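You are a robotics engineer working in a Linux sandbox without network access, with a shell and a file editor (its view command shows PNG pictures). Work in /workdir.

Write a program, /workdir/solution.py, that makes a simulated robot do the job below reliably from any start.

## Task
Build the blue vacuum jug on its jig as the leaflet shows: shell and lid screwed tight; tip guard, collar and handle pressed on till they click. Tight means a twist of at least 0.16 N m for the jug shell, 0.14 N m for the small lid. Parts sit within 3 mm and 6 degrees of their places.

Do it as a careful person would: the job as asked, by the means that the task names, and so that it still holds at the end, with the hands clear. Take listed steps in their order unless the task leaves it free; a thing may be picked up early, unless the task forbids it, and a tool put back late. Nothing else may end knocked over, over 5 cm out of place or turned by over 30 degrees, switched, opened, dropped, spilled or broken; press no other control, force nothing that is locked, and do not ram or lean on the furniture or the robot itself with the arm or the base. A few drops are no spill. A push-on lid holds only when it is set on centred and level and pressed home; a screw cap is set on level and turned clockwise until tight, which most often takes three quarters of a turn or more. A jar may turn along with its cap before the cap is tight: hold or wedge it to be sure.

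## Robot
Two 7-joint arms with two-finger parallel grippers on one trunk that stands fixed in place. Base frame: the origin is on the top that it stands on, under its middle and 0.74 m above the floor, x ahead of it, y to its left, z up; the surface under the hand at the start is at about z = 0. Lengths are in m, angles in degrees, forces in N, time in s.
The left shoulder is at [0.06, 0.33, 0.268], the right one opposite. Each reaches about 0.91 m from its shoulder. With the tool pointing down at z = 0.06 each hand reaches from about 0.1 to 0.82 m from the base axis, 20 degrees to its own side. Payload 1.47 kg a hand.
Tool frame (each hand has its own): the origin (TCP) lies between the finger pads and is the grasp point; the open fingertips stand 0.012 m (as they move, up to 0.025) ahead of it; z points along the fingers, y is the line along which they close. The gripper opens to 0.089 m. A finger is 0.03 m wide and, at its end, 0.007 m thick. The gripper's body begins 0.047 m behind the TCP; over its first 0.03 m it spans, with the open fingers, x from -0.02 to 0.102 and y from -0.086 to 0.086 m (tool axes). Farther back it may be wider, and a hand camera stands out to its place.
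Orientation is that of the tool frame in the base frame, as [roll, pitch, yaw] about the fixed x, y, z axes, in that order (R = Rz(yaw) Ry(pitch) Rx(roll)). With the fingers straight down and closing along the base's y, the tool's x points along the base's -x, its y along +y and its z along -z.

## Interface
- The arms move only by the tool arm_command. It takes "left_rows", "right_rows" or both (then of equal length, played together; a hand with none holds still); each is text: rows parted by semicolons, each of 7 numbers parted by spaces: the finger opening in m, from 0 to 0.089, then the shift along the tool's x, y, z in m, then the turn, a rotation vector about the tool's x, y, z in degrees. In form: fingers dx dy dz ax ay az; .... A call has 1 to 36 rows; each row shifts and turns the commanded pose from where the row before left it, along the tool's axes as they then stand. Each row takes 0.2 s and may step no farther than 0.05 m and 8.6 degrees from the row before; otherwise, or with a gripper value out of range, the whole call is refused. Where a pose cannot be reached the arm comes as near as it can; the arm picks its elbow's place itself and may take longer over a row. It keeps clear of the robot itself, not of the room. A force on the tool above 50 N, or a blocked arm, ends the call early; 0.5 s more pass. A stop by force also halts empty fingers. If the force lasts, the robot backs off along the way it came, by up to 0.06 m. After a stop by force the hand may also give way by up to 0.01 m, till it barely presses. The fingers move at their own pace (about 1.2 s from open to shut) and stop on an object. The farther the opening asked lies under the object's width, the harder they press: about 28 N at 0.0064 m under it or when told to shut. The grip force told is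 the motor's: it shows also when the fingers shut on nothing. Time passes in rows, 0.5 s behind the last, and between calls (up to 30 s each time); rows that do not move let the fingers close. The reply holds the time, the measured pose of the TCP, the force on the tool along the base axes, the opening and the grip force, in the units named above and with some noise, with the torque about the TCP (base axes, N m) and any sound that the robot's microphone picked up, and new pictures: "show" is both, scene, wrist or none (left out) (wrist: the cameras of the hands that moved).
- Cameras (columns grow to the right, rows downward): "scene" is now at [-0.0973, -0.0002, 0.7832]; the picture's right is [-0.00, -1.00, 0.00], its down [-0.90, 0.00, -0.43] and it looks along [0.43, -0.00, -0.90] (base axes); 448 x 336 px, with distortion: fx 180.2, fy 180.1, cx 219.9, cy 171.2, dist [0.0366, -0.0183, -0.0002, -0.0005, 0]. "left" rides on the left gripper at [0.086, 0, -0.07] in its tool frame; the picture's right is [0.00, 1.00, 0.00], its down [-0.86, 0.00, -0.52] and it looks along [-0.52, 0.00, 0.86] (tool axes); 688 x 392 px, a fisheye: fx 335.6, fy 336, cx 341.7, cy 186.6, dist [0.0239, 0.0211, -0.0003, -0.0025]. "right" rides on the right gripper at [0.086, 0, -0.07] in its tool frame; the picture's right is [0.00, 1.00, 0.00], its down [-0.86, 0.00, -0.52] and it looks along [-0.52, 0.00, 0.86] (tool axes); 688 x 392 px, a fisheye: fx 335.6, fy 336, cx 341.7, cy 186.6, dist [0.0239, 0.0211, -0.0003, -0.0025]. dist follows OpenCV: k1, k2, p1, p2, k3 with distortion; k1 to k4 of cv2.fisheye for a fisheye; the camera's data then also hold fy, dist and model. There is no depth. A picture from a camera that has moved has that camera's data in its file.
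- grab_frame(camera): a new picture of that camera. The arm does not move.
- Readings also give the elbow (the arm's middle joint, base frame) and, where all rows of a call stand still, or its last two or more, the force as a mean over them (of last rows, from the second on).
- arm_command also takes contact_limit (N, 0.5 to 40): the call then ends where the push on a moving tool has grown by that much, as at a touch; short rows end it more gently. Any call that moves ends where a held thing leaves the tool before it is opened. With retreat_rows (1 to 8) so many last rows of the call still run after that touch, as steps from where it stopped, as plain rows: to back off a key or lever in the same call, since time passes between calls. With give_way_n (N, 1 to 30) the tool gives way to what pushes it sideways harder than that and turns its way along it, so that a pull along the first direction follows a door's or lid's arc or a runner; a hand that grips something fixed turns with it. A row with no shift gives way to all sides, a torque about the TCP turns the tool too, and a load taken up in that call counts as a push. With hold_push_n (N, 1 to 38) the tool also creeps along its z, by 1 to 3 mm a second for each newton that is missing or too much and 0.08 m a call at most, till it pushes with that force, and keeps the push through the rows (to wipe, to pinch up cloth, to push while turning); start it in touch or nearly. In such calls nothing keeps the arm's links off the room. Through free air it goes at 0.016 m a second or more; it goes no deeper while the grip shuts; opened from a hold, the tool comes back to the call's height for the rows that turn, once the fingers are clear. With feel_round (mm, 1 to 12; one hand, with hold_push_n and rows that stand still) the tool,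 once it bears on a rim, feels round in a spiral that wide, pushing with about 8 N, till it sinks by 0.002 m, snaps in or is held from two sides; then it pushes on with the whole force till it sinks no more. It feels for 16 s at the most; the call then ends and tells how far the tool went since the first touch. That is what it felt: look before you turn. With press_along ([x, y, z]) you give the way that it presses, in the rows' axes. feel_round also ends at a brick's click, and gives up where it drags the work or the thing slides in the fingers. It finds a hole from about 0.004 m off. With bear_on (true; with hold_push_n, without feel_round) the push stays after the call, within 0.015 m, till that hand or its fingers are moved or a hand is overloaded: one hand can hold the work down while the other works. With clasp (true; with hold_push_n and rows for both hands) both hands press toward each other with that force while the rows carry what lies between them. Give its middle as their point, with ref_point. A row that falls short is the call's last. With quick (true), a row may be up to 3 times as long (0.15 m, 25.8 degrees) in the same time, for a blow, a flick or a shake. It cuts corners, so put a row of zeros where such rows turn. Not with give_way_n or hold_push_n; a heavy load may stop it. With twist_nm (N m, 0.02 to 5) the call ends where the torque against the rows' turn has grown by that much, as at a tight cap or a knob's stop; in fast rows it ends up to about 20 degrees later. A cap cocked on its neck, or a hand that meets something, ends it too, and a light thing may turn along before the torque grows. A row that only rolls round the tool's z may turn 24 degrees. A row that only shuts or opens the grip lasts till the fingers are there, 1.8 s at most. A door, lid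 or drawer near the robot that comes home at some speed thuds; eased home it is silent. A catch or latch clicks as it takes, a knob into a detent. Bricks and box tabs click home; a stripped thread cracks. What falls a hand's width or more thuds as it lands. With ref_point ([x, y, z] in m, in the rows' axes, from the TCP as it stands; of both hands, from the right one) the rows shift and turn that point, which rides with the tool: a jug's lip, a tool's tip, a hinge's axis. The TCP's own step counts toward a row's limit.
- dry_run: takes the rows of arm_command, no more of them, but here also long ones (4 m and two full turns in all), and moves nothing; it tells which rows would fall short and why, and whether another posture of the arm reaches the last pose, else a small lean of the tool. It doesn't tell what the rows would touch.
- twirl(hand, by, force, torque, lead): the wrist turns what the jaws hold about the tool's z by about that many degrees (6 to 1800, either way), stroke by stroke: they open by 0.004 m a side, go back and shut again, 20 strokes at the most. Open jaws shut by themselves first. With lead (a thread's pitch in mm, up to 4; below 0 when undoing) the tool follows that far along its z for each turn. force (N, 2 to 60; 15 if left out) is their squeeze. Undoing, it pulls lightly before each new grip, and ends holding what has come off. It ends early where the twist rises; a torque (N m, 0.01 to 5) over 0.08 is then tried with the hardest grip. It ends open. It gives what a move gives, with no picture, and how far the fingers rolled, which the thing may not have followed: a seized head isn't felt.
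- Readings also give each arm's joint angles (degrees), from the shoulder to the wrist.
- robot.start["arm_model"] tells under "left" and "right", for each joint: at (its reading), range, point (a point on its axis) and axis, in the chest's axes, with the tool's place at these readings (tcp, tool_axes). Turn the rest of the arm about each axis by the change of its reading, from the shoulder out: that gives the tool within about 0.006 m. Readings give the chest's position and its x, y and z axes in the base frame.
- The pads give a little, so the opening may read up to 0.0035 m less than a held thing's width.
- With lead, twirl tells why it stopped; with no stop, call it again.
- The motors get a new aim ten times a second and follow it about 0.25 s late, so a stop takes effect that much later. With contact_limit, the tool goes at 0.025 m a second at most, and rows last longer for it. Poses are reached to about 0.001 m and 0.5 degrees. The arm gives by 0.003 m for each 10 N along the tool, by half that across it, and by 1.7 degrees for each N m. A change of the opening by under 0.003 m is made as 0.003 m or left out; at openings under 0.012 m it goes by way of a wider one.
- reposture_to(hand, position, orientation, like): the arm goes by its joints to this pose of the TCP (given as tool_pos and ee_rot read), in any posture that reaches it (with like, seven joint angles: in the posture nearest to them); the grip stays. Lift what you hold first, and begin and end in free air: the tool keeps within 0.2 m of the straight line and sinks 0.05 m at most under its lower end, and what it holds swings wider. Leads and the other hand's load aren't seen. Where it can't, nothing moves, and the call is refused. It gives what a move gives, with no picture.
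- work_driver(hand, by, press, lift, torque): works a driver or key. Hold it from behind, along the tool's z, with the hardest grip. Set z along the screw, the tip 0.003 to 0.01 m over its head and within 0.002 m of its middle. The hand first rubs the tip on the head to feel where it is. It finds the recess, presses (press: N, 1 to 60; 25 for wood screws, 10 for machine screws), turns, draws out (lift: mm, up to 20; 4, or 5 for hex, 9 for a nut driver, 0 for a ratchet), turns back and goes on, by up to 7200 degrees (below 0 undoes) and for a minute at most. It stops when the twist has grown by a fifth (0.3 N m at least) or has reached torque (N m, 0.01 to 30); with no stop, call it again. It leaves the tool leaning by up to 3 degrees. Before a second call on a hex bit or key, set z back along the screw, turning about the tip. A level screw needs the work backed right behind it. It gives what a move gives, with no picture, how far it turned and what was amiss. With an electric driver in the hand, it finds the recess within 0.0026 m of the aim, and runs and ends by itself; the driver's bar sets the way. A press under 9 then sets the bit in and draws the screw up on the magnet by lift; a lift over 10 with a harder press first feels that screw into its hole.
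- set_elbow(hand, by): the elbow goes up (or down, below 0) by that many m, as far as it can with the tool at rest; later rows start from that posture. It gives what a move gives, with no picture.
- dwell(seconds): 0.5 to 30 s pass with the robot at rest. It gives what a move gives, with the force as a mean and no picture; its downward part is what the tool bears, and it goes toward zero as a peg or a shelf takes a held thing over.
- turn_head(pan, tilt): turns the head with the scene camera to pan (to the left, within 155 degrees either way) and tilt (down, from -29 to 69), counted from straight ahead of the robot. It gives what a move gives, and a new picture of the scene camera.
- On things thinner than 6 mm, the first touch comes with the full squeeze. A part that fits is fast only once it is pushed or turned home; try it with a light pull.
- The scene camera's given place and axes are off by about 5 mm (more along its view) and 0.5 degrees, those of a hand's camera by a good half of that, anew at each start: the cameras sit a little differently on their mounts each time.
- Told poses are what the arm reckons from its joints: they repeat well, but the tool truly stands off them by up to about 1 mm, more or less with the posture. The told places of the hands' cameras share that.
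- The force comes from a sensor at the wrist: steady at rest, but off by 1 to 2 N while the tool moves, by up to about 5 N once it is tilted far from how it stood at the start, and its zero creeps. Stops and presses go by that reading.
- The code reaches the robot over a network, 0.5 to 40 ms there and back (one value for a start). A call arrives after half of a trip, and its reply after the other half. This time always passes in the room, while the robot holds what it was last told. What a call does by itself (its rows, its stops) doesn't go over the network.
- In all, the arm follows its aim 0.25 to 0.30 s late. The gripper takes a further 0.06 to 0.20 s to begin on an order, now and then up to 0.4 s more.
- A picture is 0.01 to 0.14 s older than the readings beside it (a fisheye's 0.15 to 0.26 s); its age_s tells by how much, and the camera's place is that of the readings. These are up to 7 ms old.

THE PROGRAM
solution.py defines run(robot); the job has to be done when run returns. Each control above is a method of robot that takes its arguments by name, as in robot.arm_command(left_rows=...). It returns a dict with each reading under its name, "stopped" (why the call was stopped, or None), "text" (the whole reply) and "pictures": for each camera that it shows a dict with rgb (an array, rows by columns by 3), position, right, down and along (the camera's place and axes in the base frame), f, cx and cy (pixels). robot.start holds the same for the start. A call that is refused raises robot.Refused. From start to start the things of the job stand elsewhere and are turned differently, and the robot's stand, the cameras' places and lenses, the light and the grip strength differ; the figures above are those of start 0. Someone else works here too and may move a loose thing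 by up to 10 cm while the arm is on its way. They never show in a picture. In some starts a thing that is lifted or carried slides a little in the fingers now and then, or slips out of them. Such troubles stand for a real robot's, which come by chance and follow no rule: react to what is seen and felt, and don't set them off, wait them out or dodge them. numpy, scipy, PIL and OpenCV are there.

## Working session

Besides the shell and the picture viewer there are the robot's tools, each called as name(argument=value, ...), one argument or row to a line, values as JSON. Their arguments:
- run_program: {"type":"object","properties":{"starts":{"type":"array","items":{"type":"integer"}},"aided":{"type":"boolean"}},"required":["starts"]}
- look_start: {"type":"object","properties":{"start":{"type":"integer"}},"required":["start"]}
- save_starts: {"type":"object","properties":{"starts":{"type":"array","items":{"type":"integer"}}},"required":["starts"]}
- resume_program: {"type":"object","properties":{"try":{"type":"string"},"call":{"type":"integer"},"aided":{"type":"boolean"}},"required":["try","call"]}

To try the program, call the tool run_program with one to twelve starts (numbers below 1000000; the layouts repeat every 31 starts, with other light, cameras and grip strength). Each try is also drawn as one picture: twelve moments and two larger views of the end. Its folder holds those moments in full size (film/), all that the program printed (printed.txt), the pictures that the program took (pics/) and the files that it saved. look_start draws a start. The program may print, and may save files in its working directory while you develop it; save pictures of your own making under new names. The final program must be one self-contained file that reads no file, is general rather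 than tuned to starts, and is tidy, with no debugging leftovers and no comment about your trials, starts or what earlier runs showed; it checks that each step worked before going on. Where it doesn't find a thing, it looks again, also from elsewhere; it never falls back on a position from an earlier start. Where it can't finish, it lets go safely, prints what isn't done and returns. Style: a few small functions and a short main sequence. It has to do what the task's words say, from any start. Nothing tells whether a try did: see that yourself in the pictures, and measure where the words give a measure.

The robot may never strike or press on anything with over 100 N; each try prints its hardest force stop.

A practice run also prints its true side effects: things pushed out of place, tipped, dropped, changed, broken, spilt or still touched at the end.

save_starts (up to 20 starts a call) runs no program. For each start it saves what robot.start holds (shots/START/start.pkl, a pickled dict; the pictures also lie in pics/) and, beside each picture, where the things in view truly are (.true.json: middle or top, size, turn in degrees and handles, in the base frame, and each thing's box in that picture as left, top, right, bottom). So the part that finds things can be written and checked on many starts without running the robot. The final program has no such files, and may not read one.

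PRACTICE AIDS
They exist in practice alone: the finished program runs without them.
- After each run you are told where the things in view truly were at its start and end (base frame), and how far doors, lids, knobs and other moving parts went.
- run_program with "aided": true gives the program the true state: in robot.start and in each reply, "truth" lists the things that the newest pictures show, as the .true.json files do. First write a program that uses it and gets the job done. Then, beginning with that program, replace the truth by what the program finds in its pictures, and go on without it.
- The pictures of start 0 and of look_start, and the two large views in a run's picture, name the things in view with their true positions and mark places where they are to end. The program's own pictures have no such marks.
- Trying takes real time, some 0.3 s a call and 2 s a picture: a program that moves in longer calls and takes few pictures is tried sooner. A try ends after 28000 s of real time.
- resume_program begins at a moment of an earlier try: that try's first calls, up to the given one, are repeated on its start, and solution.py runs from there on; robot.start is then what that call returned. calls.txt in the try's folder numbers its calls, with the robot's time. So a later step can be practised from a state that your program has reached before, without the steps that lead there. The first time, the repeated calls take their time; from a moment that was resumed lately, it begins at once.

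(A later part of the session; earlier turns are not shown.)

```bash
cd /workdir && cut -c1-260 runs/037_start106/log.txt | sed -n '40,400p'
```

```text
 31   71s find strainer n=4 [ 417.1 -375.2    0. ] t0.0 y0.0 [(0.98, 0.94)]
 31   75s find lid n=4 [ 234.7 -297.1    0. ] t0.0 y43.2 [(0.65, 0.81)]
 31   80s find collar n=4 [ 288.6 -137.1    0. ] t0.0 y0.2 [(0.76, 0.79)]
 31   81s find base cap n=4 [218.7 379.1   0. ] t0.0 y0.0 [(0.78, 0.85), (0.77, 0.85), (0.76, 0.85)]
 31   82s find cushion n=4 [373.6 -70.7   0. ] t0.0 y0.0 [(0.83, 0.81)]
 31   83s find tip guard n=4 [485.1 296.3   0. ] t0.0 y0.0 [(0.61, 0.44)]
 31   92s find handle stand n=4 [ 415.5 -246.4    0. ] t0.0 y90.2 [(0.7, 0.82)]
 31   95s find liner n=4 [407.2 285.    0. ] t0.0 y0.0 [(0.88, 0.8), (0.53, 0.37), (0.51, 0.4), (0.49, 0.37)]
 31   96s find cup n=4 [405.4 281.5   0. ] t0.0 y0.0 [(0.45, 0.87), (0.44, 0.87)]
 32  119s    . rep l 1  102.7 [0.3306, 0.3599, 0.36] [179.9, 0.0, 0.2] q7 -6.1 F [0.0, 0.0, 0.0] M [0.01, 0.0, -0.01] w 0.0888 0.1 
 33  121s    . rep l 1  105.0 [0.2792, 0.0098, 0.0749] [-179.9, 0.0, 14.4] q7 70.2 F [0.1, 0.2, 0.2] M [-0.03, 0.01, -0.01] w 0.0888 0.0 
 34  122s    . arm l 1 {'show': 'wrist'} 105.7 [0.2796, 0.0102, 0.0751] [-180.0, 0.0, 14.5] q7 70.0 F [-0.1, 0.4, 0.1] M [-0.05, -0.01, -0.01] w 0.0888 0.1 
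 35  125s    . rep l 1  109.2 [0.2796, 0.0101, 0.0747] [-180.0, -0.1, -125.5] q7 -70.0 F [0.0, 0.1, 0.0] M [-0.01, 0.0, 0.0] w 0.0888 0.0 
 36  127s    . arm l 1 {'show': 'wrist'} 110.0 [0.2796, 0.0101, 0.0747] [180.0, -0.1, -125.4] q7 -69.9 F [-0.1, 0.2, 0.1] M [-0.02, -0.02, -0.01] w 0.0888 0.1 
 36  127s calibrate n=4 [ 1.7 -1.7  4.5] t0.3 y0.1 jig [279.8  11.    0. ] t0.0 y0.1 [0.93, 0.86, 0.75, 0.91]
 37  129s    . rep l 1  112.8 [0.3301, 0.36, 0.3598] [179.8, -0.4, 0.3] q7 -6.0 F [0.3, 0.1, 0.2] M [-0.02, 0.06, -0.01] w 0.0888 0.1 
 38  131s    . rep r 1  114.8 [0.2794, 0.0108, 0.0743] [-179.7, 0.2, 127.4] q7 -69.3 F [0.5, 0.0, 0.2] M [-0.01, 0.07, -0.01] w 0.0888 0.1 
 39  133s    . arm r 1 {'show': 'wrist'} 115.5 [0.2794, 0.0113, 0.0749] [-179.8, 0.1, 127.3] q7 -69.3 F [0.3, 0.1, 0.3] M [-0.01, 0.04, 0.0] w 0.0888 0.1 
 40  135s    . rep r 1  119.1 [0.2802, 0.011, 0.0751] [179.9, 0.1, -12.7] q7 70.2 F [0.3, 0.2, 0.1] M [-0.03, 0.04, 0.0] w 0.0888 0.0 
 41  137s    . arm r 1 {'show': 'wrist'} 119.8 [0.28, 0.0108, 0.0747] [179.9, 0.1, -12.6] q7 70.1 F [0.3, 0.2, 0.1] M [-0.03, 0.04, 0.0] w 0.0888 0.0 
 41  138s calibrate n=4 [-0.8 -1.5 -1.7] t0.6 y0.2 jig [279.7  10.3   0. ] t0.0 y-0.0 [0.94, 0.95, 0.92, 0.76]
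 42  140s    . rep r 1  122.8 [0.3297, -0.3607, 0.3601] [180.0, -0.2, 0.2] q7 -6.5 F [0.4, 0.2, 0.4] M [-0.04, 0.06, 0.01] w 0.0888 0.0 
 42  140s === STEP base cap
 42  143s take shell right lean 90 [ 54.   8.   0. 133. -32.  28.  -6.]
 43  146s    . arm r 2  127.5 [0.3301, -0.3604, 0.3598] [179.9, -0.1, 0.2] q7 -6.4 F [0.4, 0.2, 0.2] M [-0.04, 0.06, 0.0] w 0.064 0.0 
 44  148s    . rep r 1  129.6 [0.3708, 0.0556, 0.1046] [160.2, -3.4, 88.4] q7 -5.9 F [0.6, 0.2, 0.4] M [-0.04, 0.09, 0.0] w 0.064 0.1 
 45  150s    . arm r 1 {'show': 'wrist'} 130.4 [0.3711, 0.0552, 0.1048] [160.2, -3.4, 88.3] q7 -6.0 F [0.5, 0.3, 0.3] M [-0.05, 0.08, -0.01] w 0.064 0.0 
 45  150s close_look shell True [0.93] [397.7 197.9  47.7] t93.6 y88.3 | err [-0.4  0.8  0.4] truth t94 y-13.0
 46  151s    . arm r 1  131.3 [0.371, 0.0561, 0.1007] [159.7, -4.0, 88.4] q7 -4.2 F [0.3, 0.3, 0.5] M [-0.05, 0.07, 0.0] w 0.064 0.1 
 47  153s    . arm r 6 {'contact_limit': 8} 133.9 [0.3891, 0.0586, 0.0517] [160.2, -3.5, 88.4] q7 -0.3 F [0.4, 0.4, 0.4] M [-0.06, 0.07, -0.01] w 0.064 0.0 
 48  154s    . arm r 1  134.7 [0.3899, 0.0579, 0.049] [159.8, -3.4, 88.4] q7 0.9 F [0.3, 0.1, 0.2] M [-0.03, 0.06, 0.0] w 0.064 0.1 
 49  154s    . arm r 1  135.4 [0.3896, 0.0589, 0.049] [160.3, -3.9, 88.3] q7 0.0 F [0.3, 0.5, 0.4] M [-0.07, 0.06, -0.01] w 0.064 0.0 
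 50  155s    . arm r 1  136.2 [0.3897, 0.0589, 0.0479] [159.7, -3.4, 88.4] q7 1.2 F [0.3, 0.3, 0.4] M [-0.04, 0.06, 0.0] w 0.064 0.1 
 51  155s    . arm r 1  136.9 [0.3896, 0.0582, 0.049] [159.8, -3.4, 88.4] q7 1.0 F [0.3, 0.4, 0.3] M [-0.06, 0.06, -0.02] w 0.064 0.1 
 52  157s    . arm r 1 {'show': 'wrist'} 137.7 [0.3898, 0.0581, 0.0491] [159.7, -3.4, 88.3] q7 1.0 F [0.4, 0.3, 0.3] M [-0.04, 0.08, -0.01] w 0.064 0.1 
 52  157s close_look shell True [0.7] [397.3 197.9  47.7] t93.6 y88.3 | err [-0.7  0.8  0.4] truth t94 y-13.0
 53  158s    . arm r 1  138.5 [0.3897, 0.059, 0.0492] [160.3, -3.9, 88.3] q7 0.0 F [0.5, 0.3, 0.3] M [-0.05, 0.07, -0.01] w 0.064 0.1 
 54  158s    . arm r 1  139.3 [0.3898, 0.0592, 0.0493] [160.3, -3.4, 87.8] q7 0.4 F [0.3, 0.3, 0.2] M [-0.05, 0.06, -0.01] w 0.064 0.0 
 55  159s    . arm r 1  140.0 [0.3896, 0.0581, 0.0479] [159.7, -3.4, 88.4] q7 1.2 F [0.3, 0.5, 0.4] M [-0.08, 0.06, -0.03] w 0.064 0.1 
 56  160s    . arm r 1  140.8 [0.3894, 0.0582, 0.0492] [159.8, -3.9, 88.3] q7 1.2 F [0.4, 0.4, 0.5] M [-0.07, 0.07, -0.02] w 0.064 0.0 
 57  162s    . arm r 2  142.6 [0.3893, 0.0585, 0.0495] [160.3, -3.9, 88.3] q7 -0.1 F [-0.1, 0.3, 0.6] M [-0.05, 0.05, 0.01] w 0.0504 21.9 
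 58  163s    . arm r 4  144.0 [0.3894, 0.0585, 0.0651] [160.3, -3.8, 88.3] q7 -2.5 F [0.2, 0.2, -0.4] M [-0.07, 0.04, -0.01] w 0.0504 21.1 
 59  165s    . arm r 4  145.3 [0.3891, 0.0586, 0.1094] [160.3, -3.9, 88.3] q7 -8.8 F [0.3, 0.2, -0.4] M [-0.08, 0.04, -0.01] w 0.0504 21.6 
 60  168s    . rep r 1  147.6 [0.4185, -0.1228, 0.4025] [-180.0, -5.1, 32.5] q7 -2.7 F [0.2, 0.4, -0.3] M [-0.1, 0.05, -0.01] w 0.0504 21.2 
 61  171s    . rep r 1  149.8 [0.2877, -0.467, 0.1989] [-73.5, 89.9, 66.7] q7 3.1 F [0.1, -0.6, -0.4] M [-0.04, -0.04, -0.06] w 0.0504 21.9 
 62  172s    . arm r 1 {'show': 'wrist'} 150.6 [0.2877, -0.4669, 0.1989] [-96.6, 89.9, 43.6] q7 3.1 F [0.0, -0.6, -0.5] M [-0.04, -0.03, -0.07] w 0.0504 21.9 
 62  173s refit shell [0.67, 0.56] moved [-0.8  0.2  0.9] [0.  0.3 0.1] | err [ 0.9 -0.7 -1.1] truth t0 y-78.0
 63  174s    . arm r 2  152.0 [0.2893, -0.4673, 0.1778] [33.2, 89.8, 172.9] q7 3.3 F [-0.1, -0.4, -0.4] M [-0.03, -0.02, -0.06] w 0.0504 21.9 
 64  175s    . arm r 1  152.8 [0.2891, -0.4668, 0.1784] [-19.8, 89.4, 120.5] q7 2.9 F [-0.1, -0.5, -0.5] M [-0.03, -0.02, -0.07] w 0.0504 22.1 
 65  176s    . arm r 1  153.5 [0.2893, -0.4686, 0.1783] [-20.7, 89.4, 119.0] q7 2.9 F [0.0, -0.5, -0.4] M [-0.03, -0.03, -0.08] w 0.0504 21.6 
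 66  177s    . arm r 1  154.2 [0.2892, -0.4675, 0.178] [33.9, 89.8, 174.2] q7 3.2 F [0.1, -0.5, -0.4] M [-0.04, -0.04, -0.06] w 0.0504 21.0 
 67  179s    . arm r 4 {'contact_limit': 6} 156.1 [0.2893, -0.4676, 0.1446] [-101.6, 89.9, 38.2] q7 2.5 F [0.1, -0.6, -0.5] M [-0.03, -0.02, -0.06] w 0.0504 21.9 
 68  180s    . arm r 3 {'contact_limit': 4} 157.5 [0.2891, -0.4674, 0.1371] [-71.3, 89.9, 68.5] q7 2.4 F [0.1, -0.5, 0.5] M [0.0, 0.02, -0.09] w 0.0504 21.4 ["stopped in row 3 (right hand): the force on the tool changed by as much as was asked; the commanded p
 68  180s lower -1.1
 69  181s    . arm r 2  158.6 [0.2891, -0.4674, 0.137] [-70.6, 89.9, 69.2] q7 2.4 F [-0.2, -0.7, 0.2] M [-0.03, -0.02, -0.1] w 0.0595 0.0 
 70  182s    . arm r 4  160.0 [0.298, -0.4741, 0.1372] [-69.1, 89.9, 70.6] q7 2.6 F [0.1, -0.5, 0.0] M [-0.01, 0.0, -0.06] w 0.0595 0.0 
 71  183s    . arm r 3  161.1 [0.3323, -0.5041, 0.137] [-90.2, 89.9, 49.5] q7 3.0 F [0.0, -0.6, 0.2] M [-0.03, -0.03, -0.08] w 0.0595 0.1 
 72  185s    . rep r 1  163.7 [0.33, -0.36, 0.3596] [179.8, 0.2, 0.1] q7 -6.2 F [0.1, 0.2, 0.2] M [-0.03, 0.01, 0.0] w 0.0595 0.0 
 72  185s restage shell True [ 280. -460.    0.] t0.0 y120.0
 72  190s take base cap left lean 35 [-28.  -8.   0. 153.   7.  69.   7.]
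 73  194s    . arm l 2  169.5 [0.3301, 0.3601, 0.36] [179.9, -0.3, 0.1] q7 -6.1 F [0.2, -0.1, 0.3] M [0.02, 0.04, -0.01] w 0.0888 0.1 
 74  195s    . rep l 1  170.9 [0.2443, 0.4005, 0.083] [180.0, 35.1, 40.2] q7 7.2 F [-0.1, 2.6, -1.5] M [-0.4, 0.09, 0.17] w 0.0888 0.1 
 75  196s    . arm l 1 {'show': 'wrist'} 171.7 [0.2451, 0.4011, 0.0832] [180.0, 34.9, 40.1] q7 7.2 F [0.1, 2.7, -1.3] M [-0.4, 0.1, 0.16] w 0.0888 0.1 
 75  196s close_look base cap True [0.89] [219.  377.2   0. ] t0.0 y0.0 | err [0.  0.2 0.1] truth t0 y-154.0
 76  197s    . arm l 1  172.6 [0.2428, 0.3974, 0.0786] [-179.9, 34.8, 40.1] q7 7.3 F [0.0, 2.5, -1.4] M [-0.39, 0.11, 0.15] w 0.0888 0.1 
 77  199s    . arm l 6 {'contact_limit': 8} 175.2 [0.2203, 0.3781, 0.0367] [179.6, 35.3, 39.8] q7 6.0 F [0.0, 2.4, -1.4] M [-0.37, 0.1, 0.15] w 0.0888 0.1 
 78  199s    . arm l 1  175.9 [0.219, 0.378, 0.0336] [-179.9, 35.0, 40.1] q7 6.4 F [0.1, 2.4, -1.3] M [-0.36, 0.1, 0.15] w 0.0888 0.1 
 79  200s    . arm l 1  176.7 [0.2191, 0.3769, 0.0337] [-179.9, 35.0, 40.1] q7 6.5 F [-0.3, 2.7, -1.3] M [-0.4, 0.05, 0.2] w 0.0888 0.1 
 80  201s    . arm l 1 {'show': 'wrist'} 177.4 [0.2191, 0.377, 0.0337] [-179.9, 35.0, 40.1] q7 6.5 F [-0.2, 2.5, -1.4] M [-0.38, 0.06, 0.18] w 0.0888 0.2 
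 80  201s close_look base cap True [0.81] [218.6 376.9   0. ] t0.0 y0.0 | err [-0.4 -0.1  0.1] truth t0 y-154.0
 81  202s    . arm l 1  178.3 [0.218, 0.3758, 0.0334] [-179.9, 35.0, 40.1] q7 6.6 F [0.0, 2.8, -1.6] M [-0.43, 0.11, 0.18] w 0.0888 0.1 
 82  202s    . arm l 1  179.0 [0.2188, 0.3769, 0.0345] [-179.9, 35.0, 39.8] q7 6.4 F [-0.1, 2.8, -1.7] M [-0.43, 0.11, 0.18] w 0.0888 0.0 
 83  203s    . arm l 1  179.8 [0.2182, 0.3771, 0.0334] [-179.9, 34.9, 40.1] q7 6.5 F [0.0, 2.4, -1.3] M [-0.36, 0.09, 0.15] w 0.0888 0.0 
 84  204s    . arm l 1  180.5 [0.2184, 0.3773, 0.0348] [-179.9, 34.9, 40.1] q7 6.5 F [0.2, 2.4, -1.4] M [-0.37, 0.12, 0.14] w 0.0888 0.2 
 85  205s    . arm l 2  182.4 [0.2184, 0.3771, 0.0349] [179.8, 35.1, 39.9] q7 6.2 F [0.2, 2.6, -1.5] M [-0.4, 0.16, 0.16] w 0.0784 16.5 
 86  207s    . arm l 4  183.7 [0.2185, 0.3766, 0.0509] [179.8, 35.1, 39.9] q7 6.8 F [-0.3, 2.5, -2.1] M [-0.42, 0.09, 0.17] w 0.0784 16.7 
 87  209s    . arm l 4  185.1 [0.2185, 0.3771, 0.0945] [179.8, 35.1, 39.9] q7 8.2 F [0.0, 2.7, -2.0] M [-0.43, 0.13, 0.17] w 0.0784 16.3 
 88  211s    . rep l 1  186.9 [0.2599, 0.2893, 0.2144] [180.0, 34.9, -20.3] q7 -4.7 F [3.5, 0.0, -1.0] M [0.02, 0.49, 0.1] w 0.0784 16.1 
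 89  213s    . rep l 1  188.1 [0.2593, 0.2197, 0.094] [-180.0, 35.0, -20.1] q7 3.3 F [3.5, 0.1, -0.9] M [0.0, 0.5, 0.11] w 0.0784 15.9 
 90  215s    . arm l 1 {'show': 'wrist'} 188.8 [0.2595, 0.2199, 0.0943] [-180.0, 35.0, -20.0] q7 3.3 F [3.6, 0.3, -0.9] M [-0.02, 0.49, 0.13] w 0.0784 16.5 
 90  215s refit base cap [0.78, 0.78] moved [-0.3 -0.2  0.8] [ 0.1  0.1 -0.1] | err [0.  0.2 1. ] truth t0 y146.0
 91  217s    . arm l 1  190.4 [0.2611, 0.2198, 0.0737] [-180.0, 35.0, -20.0] q7 3.4 F [3.6, 0.2, -0.8] M [-0.02, 0.48, 0.12] w 0.0784 16.4 
 92  218s    . arm l 1  191.2 [0.2607, 0.2201, 0.0741] [179.7, 35.5, -20.1] q7 3.1 F [3.6, 0.1, -1.4] M [0.02, 0.54, 0.1] w 0.0784 16.3 
 93  219s    . arm l 1  191.9 [0.2607, 0.2198, 0.0746] [179.4, 34.8, -20.3] q7 2.8 F [3.3, 0.2, -1.3] M [0.0, 0.5, 0.11] w 0.0784 16.4 
 94  220s    . arm l 1  192.6 [0.2601, 0.2196, 0.0748] [180.0, 35.0, -20.0] q7 3.4 F [3.5, 0.0, -1.0] M [0.02, 0.49, 0.09] w 0.0784 16.5 
 95  222s    . arm l 4 {'contact_limit': 6} 194.5 [0.2605, 0.2194, 0.0397] [179.8, 35.4, -20.4] q7 3.4 F [3.3, 0.1, -0.9] M [0.0, 0.47, 0.11] w 0.0784 16.1 
 96  224s    . arm l 3 {'contact_limit': 4} 195.9 [0.2602, 0.2198, 0.0347] [179.8, 35.3, -20.3] q7 3.4 F [4.1, -0.1, -0.3] M [0.0, 0.56, 0.11] w 0.0784 16.5 ["stopped in row 3 (left hand): the force on the tool changed by as much as was asked; the commanded po
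 96  224s lower 0.4
 97  226s    . arm l 2  197.2 [0.2602, 0.2198, 0.0347] [179.8, 35.3, -20.3] q7 3.4 F [3.7, 0.1, -0.8] M [0.01, 0.52, 0.11] w 0.0884 0.0 
 98  227s    . arm l 3  198.3 [0.2668, 0.2173, 0.0451] [179.8, 35.3, -20.3] q7 3.4 F [3.3, 0.0, -0.9] M [0.02, 0.49, 0.08] w 0.0884 0.1 
 99  228s    . arm l 3  199.5 [0.2915, 0.2083, 0.0816] [179.8, 35.3, -20.3] q7 3.4 F [3.5, 0.0, -0.7] M [0.02, 0.51, 0.09] w 0.0884 0.1 
100  228s    . rep l 1  200.5 [0.2917, 0.2079, 0.132] [179.8, 35.2, -20.3] q7 3.3 F [3.7, -0.2, -0.9] M [0.05, 0.53, 0.08] w 0.0884 0.1 
101  230s    . rep l 1  201.9 [0.3298, 0.3606, 0.3601] [-180.0, 0.2, 0.1] q7 -6.2 F [0.2, 0.1, -0.1] M [-0.01, 0.03, 0.0] w 0.0884 0.0 
101  230s restage base cap True [260. 220.   0.] t0.0 y-60.0
101  230s take base cap right lean 0 [ 45.  35.  30.  98. -21.  53.   3.]
102  232s    . arm r 2  204.2 [0.3301, -0.3601, 0.3597] [179.9, 0.2, 0.0] q7 -6.2 F [-0.2, 0.0, 0.0] M [0.0, -0.03, 0.0] w 0.0884 0.0 
103  234s    . rep r 1  206.5 [0.2594, 0.2206, 0.0879] [-180.0, -0.1, 80.0] q7 2.8 F [0.0, -0.1, 0.0] M [0.02, 0.0, 0.0] w 0.0884 0.1 
104  236s    . arm r 1 {'show': 'wrist'} 207.3 [0.2605, 0.2206, 0.0875] [-180.0, 0.0, 80.0] q7 2.7 F [-0.1, 0.0, 0.0] M [0.0, -0.01, 0.0] w 0.0884 0.1 
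104  236s close_look base cap True [0.92] [259.4 220.6   0. ] t0.0 y-60.0 | err [-0.6  0.6  0.1] truth t0 y146.0
105  237s    . arm r 1  208.2 [0.2591, 0.2204, 0.0833] [-180.0, 0.0, 80.0] q7 2.9 F [0.0, 0.0, 0.1] M [0.0, 0.0, 0.0] w 0.0884 0.0 
106  239s    . arm r 6 {'contact_limit': 8} 210.8 [0.2594, 0.2203, 0.0315] [179.9, 0.0, 80.0] q7 4.6 F [-0.1, 0.0, 0.1] M [0.0, -0.03, 0.01] w 0.0884 0.0 
107  239s    . arm r 1  211.6 [0.2592, 0.2211, 0.0282] [179.9, 0.0, 80.0] q7 4.8 F [-0.1, 0.1, 0.0] M [-0.01, -0.03, 0.0] w 0.0884 0.1 
108  240s    . arm r 1  212.3 [0.2592, 0.2203, 0.0284] [-180.0, 0.0, 80.0] q7 4.7 F [-0.3, 0.0, 0.1] M [0.0, -0.05, 0.0] w 0.0884 0.1 
109  240s    . arm r 1  213.1 [0.2594, 0.2211, 0.0276] [-180.0, 0.0, 80.0] q7 4.8 F [-0.2, 0.5, 0.0] M [-0.06, -0.05, 0.01] w 0.0884 0.0 
110  241s    . arm r 1  213.8 [0.2593, 0.2202, 0.0282] [-180.0, 0.0, 80.0] q7 4.7 F [-0.2, 0.2, 0.1] M [-0.03, -0.03, 0.01] w 0.0884 0.1 
111  243s    . arm r 1 {'show': 'wrist'} 214.6 [0.2593, 0.2201, 0.0281] [-180.0, 0.0, 80.0] q7 4.7 F [-0.2, 0.2, 0.2] M [-0.03, -0.02, 0.0] w 0.0884 0.1 
111  243s close_look base cap True [0.79] [259.5 220.3   0. ] t0.0 y-60.0 | err [-0.5  0.3  0.1] truth t0 y146.0
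112  245s    . arm r 2  216.6 [0.2594, 0.2202, 0.0283] [-180.0, 0.0, 80.0] q7 4.7 F [-0.2, 0.3, 0.3] M [-0.01, -0.02, 0.0] w 0.0796 21.2 
113  247s    . arm r 4  217.9 [0.2592, 0.2205, 0.0443] [-180.0, 0.0, 80.0] q7 4.2 F [-0.2, 0.1, -0.1] M [-0.01, -0.04, 0.01] w 0.0796 21.9 
114  248s    . arm r 4  219.2 [0.2594, 0.2205, 0.0883] [-180.0, 0.0, 80.0] q7 2.7 F [0.0, 0.1, -0.2] M [-0.03, -0.01, 0.0] w 0.0796 22.0 
115  251s    . rep r 1  221.1 [0.2797, 0.0099, 0.0859] [-179.9, 0.1, 80.1] q7 -22.9 F [-0.2, 0.0, -0.1] M [-0.01, -0.03, 0.0] w 0.0796 21.1 
116  252s    . arm r 3 {'contact_limit': 6} 222.6 [0.2798, 0.0107, 0.0603] [-179.9, 0.1, 80.1] q7 -22.4 F [-0.2, -0.1, 0.1] M [0.0, -0.03, 0.0] w 0.0796 21.8 
117  254s    . arm r 1 {'show': 'wrist'} 223.4 [0.2798, 0.0108, 0.0607] [-179.9, 0.1, 80.1] q7 -22.4 F [-0.1, 0.0, 0.0] M [-0.01, -0.02, 0.0] w 0.0796 21.6 
117  255s refit base cap [0.8, 0.81] moved [ 0.1 -0.1 -0.1] [-0.  -0.2 -0. ] | err [-0.3 -0.1  0.8] truth t0 y146.0
117  255s line_up [0.87] [279.9  10.4  12. ] t0.0 y-60.0 shift [0.2 0.1 0. ]
118  256s    . arm r 1  225.1 [0.2802, 0.0104, 0.054] [179.7, -0.6, 79.6] q7 -21.7 F [-0.2, -0.1, -0.2] M [0.0, -0.03, 0.01] w 0.0796 21.8 
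119  257s    . arm r 1  225.9 [0.2798, 0.0101, 0.0524] [-179.9, 0.1, 80.1] q7 -22.3 F [0.0, 0.2, -0.1] M [-0.03, 0.0, 0.0] w 0.0796 21.7 
120  257s    . arm r 1  226.6 [0.2798, 0.0106, 0.0534] [-179.9, 0.0, 80.1] q7 -22.3 F [-0.2, -0.1, -0.1] M [0.0, -0.02, 0.0] w 0.0796 21.7 
121  258s    . arm r 1  227.4 [0.2799, 0.0103, 0.0523] [-179.8, -0.5, 79.6] q7 -22.3 F [-0.1, 0.0, -0.1] M [-0.02, -0.02, 0.0] w 0.0796 21.1 
122  260s    . arm r 4 {'contact_limit': 4} 229.0 [0.2801, 0.01, 0.0405] [-179.8, -0.5, 79.6] q7 -22.1 F [-0.4, 0.1, 0.5] M [-0.03, -0.08, -0.01] w 0.0796 21.8 ["stopped in row 4 (right hand): the force on the tool changed by as much as was asked; the commande
122  260s lower -4.5
123  261s    . arm r 2  230.1 [0.2801, 0.01, 0.0404] [-179.8, -0.4, 79.6] q7 -22.1 F [-0.3, 0.0, 0.1] M [-0.01, -0.06, 0.0] w 0.0888 0.2 
124  261s    . arm r 3  231.3 [0.2801, 0.0096, 0.0528] [-179.9, -0.5, 79.6] q7 -22.3 F [-0.2, 0.0, 0.2] M [0.0, -0.04, 0.0] w 0.0888 0.0 
125  262s    . arm r 3  232.4 [0.2802, 0.0098, 0.098] [-179.9, -0.5, 79.6] q7 -23.1 F [-0.1, 0.1, 0.2] M [-0.02, -0.02, 0.0] w 0.0888 0.0 
126  263s    . arm r 1 {'show': 'wrist'} 233.2 [0.2802, 0.0095, 0.0976] [-179.8, -0.4, 79.6] q7 -23.1 F [-0.1, 0.1, 0.1] M [-0.02, -0.03, 0.0] w 0.0888 0.1 
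126  263s inspect base cap [0.76] [-0.1 -0.1 -0.2] t0.2 y0.0 | err [-0.2  0.5 -0.1] truth t0 y146.0
127  265s    . rep r 1  235.3 [0.3293, -0.3601, 0.3601] [179.9, 0.1, 0.0] q7 -6.1 F [-0.1, 0.1, 0.3] M [-0.02, -0.03, 0.01] w 0.0888 0.3 
127  265s === STEP tip guard
127  268s take tip guard left lean 0 [  5.   5.   0. 137.   0.  39.  45.]
128  271s    . arm l 2  240.7 [0.33, 0.3599, 0.3601] [179.9, 0.1, 0.1] q7 -6.1 F [0.0, 0.3, -0.2] M [-0.04, 0.0, -0.01] w 0.0276 0.0 
129  273s    . rep l 1  242.4 [0.4853, 0.2964, 0.0883] [-179.8, 0.2, 40.0] q7 44.8 F [0.2, 0.0, -0.1] M [0.01, 0.03, 0.0] w 0.0276 0.0 
130  274s    . arm l 1 {'show': 'wrist'} 243.2 [0.4853, 0.2966, 0.0887] [-179.9, 0.1, 40.0] q7 44.7 F [0.0, 0.1, 0.0] M [-0.01, 0.01, 0.0] w 0.0276 0.1 
130  274s close_look tip guard True [0.96] [484.9 292.5   0. ] t0.0 y0.0 | err [-0.1  0.5 -0.4] truth t0 y-15.0
131  275s    . arm l 1  244.0 [0.4846, 0.2916, 0.0843] [-179.9, 0.1, 40.0] q7 45.4 F [0.2, 0.7, -0.1] M [-0.1, 0.03, -0.01] w 0.0276 0.0 
132  276s    . arm l 6 {'contact_limit': 8} 246.7 [0.4845, 0.2927, 0.032] [179.8, -0.3, 40.0] q7 45.7 F [-0.1, 0.2, 0.0] M [-0.03, -0.01, -0.01] w 0.0276 0.0 
133  277s    . arm l 1  247.4 [0.486, 0.2928, 0.0293] [-179.9, 0.1, 40.0] q7 45.6 F [0.0, 0.3, -0.2] M [-0.05, 0.01, -0.01] w 0.0276 0.1 
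134  277s    . arm l 1  248.2 [0.4843, 0.2928, 0.0289] [-179.9, 0.1, 40.0] q7 45.6 F [0.0, 0.4, 0.0] M [-0.06, 0.01, -0.01] w 0.0276 0.1 
135  278s    . arm l 1  248.9 [0.4842, 0.2916, 0.029] [179.8, -0.3, 40.0] q7 45.9 F [0.1, 0.4, -0.1] M [-0.05, 0.01, -0.01] w 0.0276 0.0 
136  278s    . arm l 1  249.7 [0.4855, 0.293, 0.0292] [-179.9, 0.1, 40.0] q7 45.6 F [0.3, 0.3, 0.0] M [-0.05, 0.05, -0.01] w 0.0276 0.1 
137  279s    . arm l 1 {'show': 'wrist'} 250.4 [0.4853, 0.2929, 0.0291] [-179.9, 0.1, 40.0] q7 45.6 F [0.2, 0.3, -0.2] M [-0.04, 0.04, -0.01] w 0.0276 0.2 
137  279s close_look tip guard True [0.81] [485. 292.   0.] t0.0 y0.0 | err [-0.   0.  -0.4] truth t0 y-15.0
138  280s    . arm l 1  251.2 [0.4855, 0.2916, 0.029] [-179.9, 0.1, 40.0] q7 45.7 F [0.2, 0.3, -0.2] M [-0.04, 0.04, -0.01] w 0.0276 0.0 
139  280s    . arm l 1  251.9 [0.4843, 0.2927, 0.0289] [-179.9, 0.1, 40.0] q7 45.6 F [0.1, 0.3, -0.2] M [-0.03, 0.03, 0.0] w 0.0276 0.1 
140  281s    . arm l 1  252.7 [0.4851, 0.2915, 0.029] [179.8, -0.3, 40.0] q7 45.9 F [0.1, 0.2, 0.1] M [-0.03, 0.03, 0.0] w 0.0276 0.0 
141  281s    . arm l 1  253.4 [0.4856, 0.2929, 0.0291] [-179.9, 0.1, 40.1] q7 45.6 F [0.1, 0.2, 0.1] M [-0.03, 0.03, -0.01] w 0.0276 0.0 
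142  283s    . arm l 2  255.3 [0.4856, 0.2928, 0.029] [-179.9, 0.1, 40.1] q7 45.6 F [0.1, 0.3, 0.1] M [-0.04, 0.03, -0.01] w 0.0148 21.6 
143  284s    . arm l 4  256.7 [0.4857, 0.2926, 0.0446] [-179.9, 0.1, 40.1] q7 45.5 F [0.1, 0.3, -0.3] M [-0.05, 0.03, -0.02] w 0.0148 20.9 
144  286s    . arm l 4  258.0 [0.4844, 0.2929, 0.0892] [-179.9, 0.1, 40.1] q7 45.2 F [0.2, 0.4, -0.5] M [-0.05, 0.03, -0.01] w 0.0148 21.1 
145  287s    . rep l 1  259.2 [0.4839, 0.2219, 0.1385] [-179.9, 0.1, 40.0] q7 54.3 F [0.0, 0.5, -0.2] M [-0.07, 0.0, -0.01] w 0.0148 21.4 
146  289s    . rep l 1  260.9 [0.2789, 0.01, 0.1009] [180.0, -0.1, -50.0] q7 5.1 F [0.1, 0.6, -0.1] M [-0.09, 0.01, 0.0] w 0.0148 21.0 
147  291s    . arm l 3 {'contact_limit': 6} 262.4 [0.2805, 0.0108, 0.0765] [-179.9, -0.1, -50.1] q7 5.4 F [-0.1, 0.3, -0.1] M [-0.04, -0.01, -0.01] w 0.0148 21.0 
148  292s    . arm l 1 {'show': 'wrist'} 263.1 [0.2806, 0.0108, 0.0763] [-179.9, 0.0, -50.1] q7 5.4 F [-0.2, 0.4, 0.0] M [-0.06, -0.03, -0.01] w 0.0148 21.0 
148  292s refit tip guard [0.29, 0.75] moved [-4.2  0.2  2.2] [-0.1 -2.9 -0. ] | err [-2.3  2.9 -2.3] truth t0 y-105.0
148  293s line_up [0.74] [279.5  10.7  22.5] t0.0 y-90.0 shift [-0.2  0.4  0. ]
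149  294s    . arm l 1  264.4 [0.2815, 0.0087, 0.0699] [179.9, -2.8, -50.1] q7 5.8 F [-0.6, 0.7, 0.1] M [-0.11, -0.07, -0.01] w 0.0148 21.1 
150  295s    . arm l 1  265.1 [0.2816, 0.0087, 0.07] [179.9, -2.8, -50.1] q7 5.8 F [-0.6, 0.6, 0.0] M [-0.09, -0.08, -0.01] w 0.0148 21.8 
151  296s    . arm l 1  265.9 [0.2813, 0.0084, 0.071] [-179.6, -3.1, -50.2] q7 6.6 F [-0.2, 0.2, -0.2] M [-0.03, -0.02, -0.01] w 0.0148 21.4 
152  297s    . arm l 1  266.6 [0.2812, 0.0087, 0.0697] [179.9, -2.8, -50.1] q7 5.8 F [-0.2, 0.7, -0.1] M [-0.1, -0.01, -0.01] w 0.0148 21.2 
153  299s    . arm l 5 {'contact_limit': 4} 268.5 [0.2817, 0.0082, 0.0545] [179.9, -2.8, -50.1] q7 6.3 F [-0.4, 0.6, 0.1] M [-0.08, -0.05, 0.0] w 0.0148 20.9 ["stopped in row 5 (left hand): the force on the tool changed by as much as was asked; the commanded p
153  299s lower 0.2
154  304s    . arm l 10 {'hold_push_n': 14} 271.0 [0.2837, 0.0064, 0.0519] [-180.0, -3.2, -50.1] q7 6.7 F [-0.8, 3.3, 14.4] M [-0.01, -0.04, -0.03] w 0.0148 21.0 
155  309s    . arm l 10 {'hold_push_n': 22} 273.6 [0.2842, 0.0057, 0.0479] [-180.0, -3.2, -50.1] q7 6.8 F [-2.7, 4.5, 21.2] M [0.07, 0.04, -0.04] w 0.0148 20.7 
156  315s    . arm l 10 {'hold_push_n': 30} 276.1 [0.2843, 0.0056, 0.0477] [-180.0, -3.1, -50.2] q7 6.7 F [-4.5, 7.5, 28.7] M [0.19, 0.18, -0.03] w 0.0148 21.4 
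157  319s    . arm l 10 {'hold_push_n': 38} 278.6 [0.2843, 0.0052, 0.0474] [179.9, -2.8, -50.2] q7 6.7 F [-6.2, 10.6, 38.0] M [0.38, 0.34, -0.05] w 0.0148 20.6 
157  319s Traceback (most recent call last):
  File "/workdir/dev/harness.py", line 84, in go
    try: jug.run(robot)
         ~~~~~~~^^^^^^^
  File "/workdir/dev/jug.py", line 1327, in run
    install(cell, step)
    ~~~~~~~^^^^^^^^^^^^
  File "/workdir/dev/harness.py", line 70, in install
    return _install(c,step)
  File "/workdir/dev/jug.py", line 1318, in install
    inspect(cell, arm, step, put_on(cell, arm, step))
                             ~~~~~~^^^^^^^^^^^^^^^^^
  File "/workdir/dev/jug.py", line 1278, in put_on
    step.fasten(arm, step, seat)
    ~~~~~~~~~~~^^^^^^^^^^^^^^^^^
  File "/workdir/dev/jug.py", line 1003, in press
    raise Trouble("it does not click")
jug.Trouble: it does not click

157  319s END
```

```bash
cd /workdir && cat dev/exp.py | head -80
```

```text
import sys,pickle,time,json
from jug import *
import base
from base import log,truth
np.set_printoptions(precision=4,suppress=True,linewidth=150)
class XCell:
    def __init__(s,robot,st):
        s.robot=robot; s.readings=dict(robot.start); s.arms=[Arm(s,'left'),Arm(s,'right')]; s.left,s.right=s.arms
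        s.T=truth(st); h=s.T['jug handle']['centre']; s.jig=np.array([h[0]-0.135,h[1]+0.261,0])
        s.gone=set()
    def other(s,a): return s.arms[a is s.arms[0]]
    def call(s,name,**kw):
        try: r=getattr(s.robot,name)(**kw)
        except s.robot.Refused as e: log('REFUSED',name,kw.get('position'),kw.get('like'),e); raise
        s.readings.update(r)
        h=kw.get('hand') or ('left' if 'left_rows' in kw else 'right')
        extra=[l for l in r['text'].split('\n') if not l.startswith(('t:','left','right','chest','head','stops so'))]
        if name!='grab_frame': log(name,{k:v for k,v in kw.items() if not k.endswith('rows') and k not in('like','position','orientation','hand')},h[0],r.get('t'),r.get(h+'_tool_pos'),r.get(h+'_ee_rot'),'F',r.get(h+'_force'),'M',r.get(h+'_moment'),'w',r.get(h+'_grip_width'),r.get(h+'_gripper_force'),extra or '')
        return r
    def snap(s,a): return s.robot.grab_frame(camera=a.side)['pictures'][a.side]
    def solids(s,skip=()):
        out=[polyhedron(Pose([0,0,0]),[(0,-1,0,-(s.jig[1]+0.63))]),cylinder(Pose([-0.01,0,0]),0.06,0,0.9),cylinder(Pose(s.jig),0.08,0,0.012),cylinder(Pose(s.jig+[0.125,0.27,0]),0.043,0,0.03)]
        for n,t in s.T.items():
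            if n in skip or n in s.gone: continue
            c=np.array(t['centre']); sz=t['size']
            if n=='leaflet': out.append(polyhedron(Pose([c[0]-0.0965,c[1],0]),[(-0.87,0,0.5,0),(1,0,0,0.193),(0,1,0,0.21),(0,-1,0,0.21),(0,0,1,0.265)]))
            elif t['tilt']: out.append(cylinder(Pose([c[0],c[1],0]),0.075,0,0.088))
            else: out.append(cylinder(Pose([c[0],c[1],0]),sz[0]/2,0,t['foot_top_z'][1]))
        return out
    def go(s,a,ways,skip=(),opening=None):
        t=time.time(); o=a.options(ways,s.solids(skip),opening)
        for cost,i,q in o[:6]:
            if a.travel(q,s.solids(skip)): log('go',round(cost,2),i,q.round(),round(time.time()-t,1)); return ways[i]
        log('NO WAY',len(o)); raise Trouble('no way')
    def park(s,a): s.go(a,[[Pose([0.33,0.36*a.outward,0.36],tool_down(0))]])

class RB:
    def __init__(s,robot,st):
        s._r=robot; s.start={**pickle.load(open(f'/workdir/shots/{st%31}/start.pkl','rb')),**robot.start}
    def __getattr__(s,n): return getattr(s._r,n)
G={'small base cap':(0.089,0.0796,0.010),'rubber cushion':(0.055,0.036,0.003),'tip guard':(0.035,0.0148,0.004),'neck gasket':(0.06,0.035,0.003),'glass liner':(0.06,0.038,0.122),
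'spout collar':(0.08,0.058,0.018),'jug handle':(0.04,0.015,0.106),'small lid':(0.08,0.059,0.017),'trim ring':(0.08,0.061,0.001),'short strainer':(0.06,0.042,0.03),'jug shell':(0.075,0.05,0.124)}
def begin(robot,st,gone=()):
    c=XCell(RB(robot,st),st); c.gone=set(gone)
    for a in c.arms: a.opening=min(OPEN,a.width-(0.007 if a.reading('gripper_force')>5 else 0))
    return c
def pick(c,a,n,yaws=range(0,360,20),off=(0,0,0),close=None,at=None,z=None,op=None):
    o,w,zz=G[n]; t=c.T[n]; z=zz if z is None else z; op=op or o
    p=np.array([*t['centre'][:2],t['foot_top_z'][0]*(n=='glass liner')] if at is None else at)+[0,0,z+finger_reach(w)]+turn('z',t['yaw'])@off
    a.fingers(op)
    way=c.go(a,[[Pose(p+[0,0,0.06],tool_down(y)),Pose(p,tool_down(y))] for y in yaws],[n],op)
    a.move(way[1].shifted(0.004*UP)); a.settle(way[1]); a.fingers(close or w-0.007); held=a.pose
    a.move(held.shifted(0.07*UP)); c.gone.add(n)
    return held
def over(c,a,z,yaws=range(-60,61,20),xy=None):
    xy=c.jig[:2] if xy is None else xy
    return c.go(a,[[Pose([*xy,z],tool_down(y))] for y in yaws])[0]
def touch(a,dz,limit=4,step=0.004): return a.move(a.pose.shifted(-dz*UP),step=step,contact_limit=limit)
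def P(a,tag=''):
    print(tag,a.reading('tool_pos'),round(a.pose.yaw,1),'F',a.reading('force'),'M',a.reading('moment'),a.width,a.reading('gripper_force'),[l for l in a.cell.readings['text'].split('\n') if not l.startswith(('t:','left','right','chest','head','stops so'))] or '')
def keep(name,x): pickle.dump(x,open(f'/workdir/dev/{name}.pkl','wb'))
def pick2(c,n,yaws=range(0,360,20),off=(0,0,0),close=None,at=None,z=None,op=None):
    o,w,zz=G[n]; t=c.T[n]; z1=zz if z is None else z
    p=np.array([*t['centre'][:2],0] if at is None else at)+[0,0,z1+finger_reach(w)]+turn('z',t['yaw'])@off
    save=dict(c.readings); res=[]
    for a in c.arms:
        c.readings[c.other(a).side+'_joint angles']=[-6,-40,0,129,0,90,-6]
        r=a.options([[Pose(p+[0,0,0.06],tool_down(y)),Pose(p,tool_down(y))] for y in yaws],c.solids([n]),op or o)
        res.append(r[0][0] if r else 99); c.readings=dict(save)
    a=c.arms[int(np.argmin(res))]; b=c.other(a)
    if norm(b.pose.p-[0.33,0.36*b.outward,0.36])>0.02: c.park(b)
    return a,pick(c,a,n,yaws,off,close,at,z,op)
def gpose(p,w,y,l):
    R=tool_down(y,l); low=-np.sign(np.round(R[2,0],6))*R[:,0]
    return Pose(p-finger_reach(w)*R[:,2]-0.009*low-0.006*low[2]*UP,R)
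def restage(c,n,xy,close=None):
    o,w,z=G[n]; t=c.T[n]; p=np.array([*t['centre'][:2],z]); a=c.left if p[1]>0 else c.right
    c.park(c.other(a)); a.fingers(o)
    gs=[gpose(p,w,y,l) for y in range(0,360,20) for l in (20,30,-20,-30)]
    way=c.go(a,[[g.shifted(-0.06*g.R[:,2]),g] for g in gs],[n],o); a.move(way[1].shifted(-0.004*way[1].R[:,2])); a.settle(way[1]); a.fingers(close or w-0.007); P(a,'lean')
```

```bash
cd /workdir && cut -c1-240 runs/037_start101/log.txt | tail -32
```

```text
         ~~~~~~~^^^^^^^
  File "/workdir/dev/jug.py", line 1327, in run
    install(cell, step)
    ~~~~~~~^^^^^^^^^^^^
  File "/workdir/dev/harness.py", line 70, in install
    return _install(c,step)
  File "/workdir/dev/jug.py", line 1316, in install
    make_room(cell, step)
    ~~~~~~~~~^^^^^^^^^^^^
  File "/workdir/dev/jug.py", line 1300, in make_room
    if seat_plans(cell, later, 1) or not restage(cell, later):
                                         ~~~~~~~^^^^^^^^^^^^^
  File "/workdir/dev/harness.py", line 44, in g
    try: r=f(*a,**k)
           ~^^^^^^^^
  File "/workdir/dev/jug.py", line 1239, in restage
    arm = choices and take(cell, choices)
                      ~~~~^^^^^^^^^^^^^^^
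  File "/workdir/dev/harness.py", line 64, in take
    a,l,q=ch[0]; log('take',l.part.name,a.side,'lean',round(180-l.pose.tilt),q.round()); return _take(c,ch)
                                                                                                ~~~~~^^^^^^
  File "/workdir/dev/jug.py", line 1176, in take
    arm.grasp(load)
    ~~~~~~~~~^^^^^^
  File "/workdir/dev/jug.py", line 703, in grasp
    self.check_grip()
    ~~~~~~~~~~~~~~~^^
  File "/workdir/dev/jug.py", line 708, in check_grip
    raise Trouble(f"the fingers stand at {self.width / MM:.1f} mm, not at {hold.width / MM:.1f}")
jug.Trouble: the fingers stand at 33.2 mm, not at 34.8

 57  161s END
```

```bash
cd /workdir && sed -n '80,200p' dev/exp.py; cut -c1-220 runs/037_start101/log.txt | grep -v "^ *[0-9]* *[0-9]*s *\. " | tail -32 | head -12;  cut -c1-220 runs/037_start101/log.txt | grep -B8 Traceback
```

```text
    way=c.go(a,[[g.shifted(-0.06*g.R[:,2]),g] for g in gs],[n],o); a.move(way[1].shifted(-0.004*way[1].R[:,2])); a.settle(way[1]); a.fingers(close or w-0.007); P(a,'lean')
    held=a.pose; a.move(way[0]); c.gone.add(n); d=np.array([*xy,z])-p
    gs=[held.shifted(d).spun(y,p+d) for y in range(0,360,20)]
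    way=c.go(a,[[g.shifted(0.05*UP),g] for g in gs]); a.move(way[1].shifted(0.004*UP)); a.settle(way[1]); a.fingers(o); a.move(way[1].shifted(-0.06*way[1].R[:,2]))
    c.gone.discard(n); t['centre'][:2]=xy
def zoom(pic,m,half,n=400):
    pic=pic[0] if isinstance(pic,tuple) else pic
    c=base.Cam(pic); m=np.array(m,float); d=m-c.p; d/=norm(d); u=np.cross(d,[0,0,1]); u=u/norm(u) if norm(u)>0.2 else c.R[:,0]; w=np.cross(d,u)
    return c.plane(m,u,w,n,n,2*half/n)
def got(name): return pickle.load(open(f'/workdir/dev/{name}.pkl','rb'))
def show(ims,n=3,gain=1): base.save('/workdir/m1.png',(255*(base.grid(ims,n)/255.)**(1/gain)).astype(np.uint8))
def carry(a,r,depth):
    a.load=np.array([(0,0,z,r) for z in np.linspace(min(depth-r*0.6,r*0.3),depth-r*0.6,3)])
def where(c,a,n,k='centre'):
    r=c.robot.grab_frame(camera=a.side); c.pic=r['pictures'][a.side]
    return ([t[k] if k else (t['centre'],t['tilt'],t['yaw']) for t in r['truth'] if t['name']==n]+[None])[0]
def observe(c,b,target,dist=0.17,pitch=59):
    yaw=-90*b.outward
    pp,R=base.look_pose(target,dist,pitch,yaw)
    c.go(b,[[Pose(pp+[0,0.08*b.outward,0.04],base.rz(yaw)@base.ry(-30)@base.DOWN)]]); b.move(Pose(pp,R))
def unobserve(c,b):
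    b.move(Pose(b.pose.p+[0,0.08*b.outward,0.04],base.rz(-90*b.outward)@base.ry(-30)@base.DOWN)); c.park(b)
def sideview(pic,o,half,n=480):
    c=base.Cam(pic); d=(o-c.p)*[1,1,0]; d/=norm(d); u=np.cross(d,UP)
    im=c.plane(o,u,-UP,n,n,2*half/n).copy(); s=n/(2*half)
    for r in np.arange(-0.07,0.0701,0.01): cv2.line(im,(int(n/2+r*s),n-8),(int(n/2+r*s),n),(255,255,0),1); cv2.line(im,(0,int(n/2-r*s)),(8,int(n/2-r*s)),(255,255,0),1)
    return im
def hand_shape(w):
    tip,h=finger_reach(w)/MM,w/2/MM
    return Shape(blocks=[b for s in(-1,1) for b in ([(-16,16),sorted((s*(h+0.5),s*(h+9))),(tip-45,tip+1)],[(-13,13),sorted((s*(h+4),s*(h+18))),(tip-60,tip-7)],[(-17,17),sorted((s*max(h-14,0),s*(h+42))),(-75,tip-42)])]+[[(-36,36),(-57,57),(-150,-45)]])
def mkview(v,mount=Pose([0,0,0]),w=OPEN):
    pic=v[0] if isinstance(v,tuple) else v
    V=View(pic,mount,[]); tool=V.told@Pose(base.CAM_P,Rotation.from_matrix(base.CAM_R).as_matrix()).inverse()
    V.blinds=[hand_shape(w).at(tool)]; V.rgb=pic['rgb']; V.tool=tool; return V
def overlay(V,shape,pose,n=450,pad=1.15,gain=1.3):
    pts,nr=V.trace(*V.outline(shape,pose)[:2]); allp=V.project(pose.apply(shape.edges(pose.inverse().apply(V.pose.p))[0]))
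    lo,hi=allp.min(0),allp.max(0); m=(lo+hi)/2; s=n/((hi-lo).max()*pad+6)
    im=cv2.warpAffine(V.rgb,np.array([[s,0,n/2-s*m[0]],[0,s,n/2-s*m[1]]]),(n,n),flags=cv2.INTER_CUBIC); im=(255*(im/255.)**(1/gain)).astype(np.uint8)
    if len(pts):
        o=V.match(pts,nr,1.5)
        for p,k in zip((pts-m)*s+n/2,o): cv2.circle(im,(int(round(p[0])),int(round(p[1]))),1,(0,255,0) if abs(k)<1 else (255,0,255),-1)
    return im
def grid2(half,step):
    a=np.arange(-half,half+1e-9,step); return np.array([(x,y,0) for x in a for y in a])
FLAT=np.array([0.003,0.003,0,0,0,0]); 

CAMERA=Pose(base.CAM_P,Rotation.from_matrix(base.CAM_R).as_matrix())
def whichstart(robot):
    p=np.array(robot.start['left_tool_pos']+robot.start['right_tool_pos'])
    T={t['name']:t for t in robot.start['truth']}
    return int(np.argmin([sum(norm(np.array(t['centre'])-T[n]['centre']) for n,t in truth(s).items() if n in T) for s in range(31)]))
def gaze(spot,h,yaws=range(0,360,30),lean=-31):
    return [[Pose(np.array([*spot[:2],h])-tool_down(y,lean)@CAMERA.p,tool_down(y,lean))] for y in yaws]
import glob
def data(st=None):
    out=[]
    for f in sorted(glob.glob(f'/workdir/dev/data/{"*" if st is None else st}_*.pkl')):
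        D=pickle.load(open(f,'rb')); D['file']=f; out.append(D)
    return out
def dview(e,mount=Pose([0,0,0])):
    p=dict(e[0]); p['rgb']=cv2.imdecode(p['rgb'],1); return mkview(p,mount,e[3])
def jigof(st): h=truth(st)['jug handle']['centre']; return np.array([h[0]-0.135,h[1]+0.261,0])
         ~~~~~~~^^^^^^^
  File "/workdir/dev/jug.py", line 1327, in run
    install(cell, step)
    ~~~~~~~^^^^^^^^^^^^
  File "/workdir/dev/harness.py", line 70, in install
    return _install(c,step)
  File "/workdir/dev/jug.py", line 1316, in install
    make_room(cell, step)
    ~~~~~~~~~^^^^^^^^^^^^
  File "/workdir/dev/jug.py", line 1300, in make_room
    if seat_plans(cell, later, 1) or not restage(cell, later):
                                         ~~~~~~~^^^^^^^^^^^^^
 52  157s    . arm l 1 {'show': 'wrist'} 134.9 [0.1836, 0.3212, 0.0669] [-179.7, 34.8, 40.6] q7 13.5 F [0.3, 0.4, -0.5] M [-0.01, 0.05, -0.01] w 0.048 0.1 
 52  157s close_look cushion True [0.79] [160.4 301.3   0. ] t0.0 y0.0 | err [-1.6 -1.7 -0.1] truth t0 y-57.0
 53  158s    . arm l 3  135.8 [0.1836, 0.3212, 0.0669] [-179.7, 34.8, 40.6] q7 13.5 F [0.3, 0.3, -0.5] M [-0.01, 0.05, -0.02] w 0.048 0.1 
 54  159s    . arm l 3  136.5 [0.1836, 0.3212, 0.0669] [-179.7, 34.8, 40.6] q7 13.5 F [0.3, 0.3, -0.5] M [-0.01, 0.04, -0.01] w 0.048 0.0 
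 55  159s    . arm l 3  137.3 [0.1836, 0.3212, 0.0669] [-179.7, 34.8, 40.6] q7 13.5 F [0.2, 0.3, -0.5] M [-0.01, 0.05, -0.01] w 0.048 0.0 
 56  160s    . arm l 3  138.0 [0.1836, 0.3212, 0.0669] [-179.7, 34.8, 40.6] q7 13.5 F [0.1, 0.3, -0.5] M [0.0, 0.03, -0.01] w 0.048 0.0 
 57  161s    . arm l 2  139.3 [0.1836, 0.3212, 0.0669] [-179.7, 34.8, 40.6] q7 13.5 F [0.3, 0.3, -0.5] M [0.0, 0.05, -0.02] w 0.0332 0.0 
 57  161s restage TROUBLE the fingers stand at 33.2 mm, not at 34.8 [0.79]
 57  161s Traceback (most recent call last):
```

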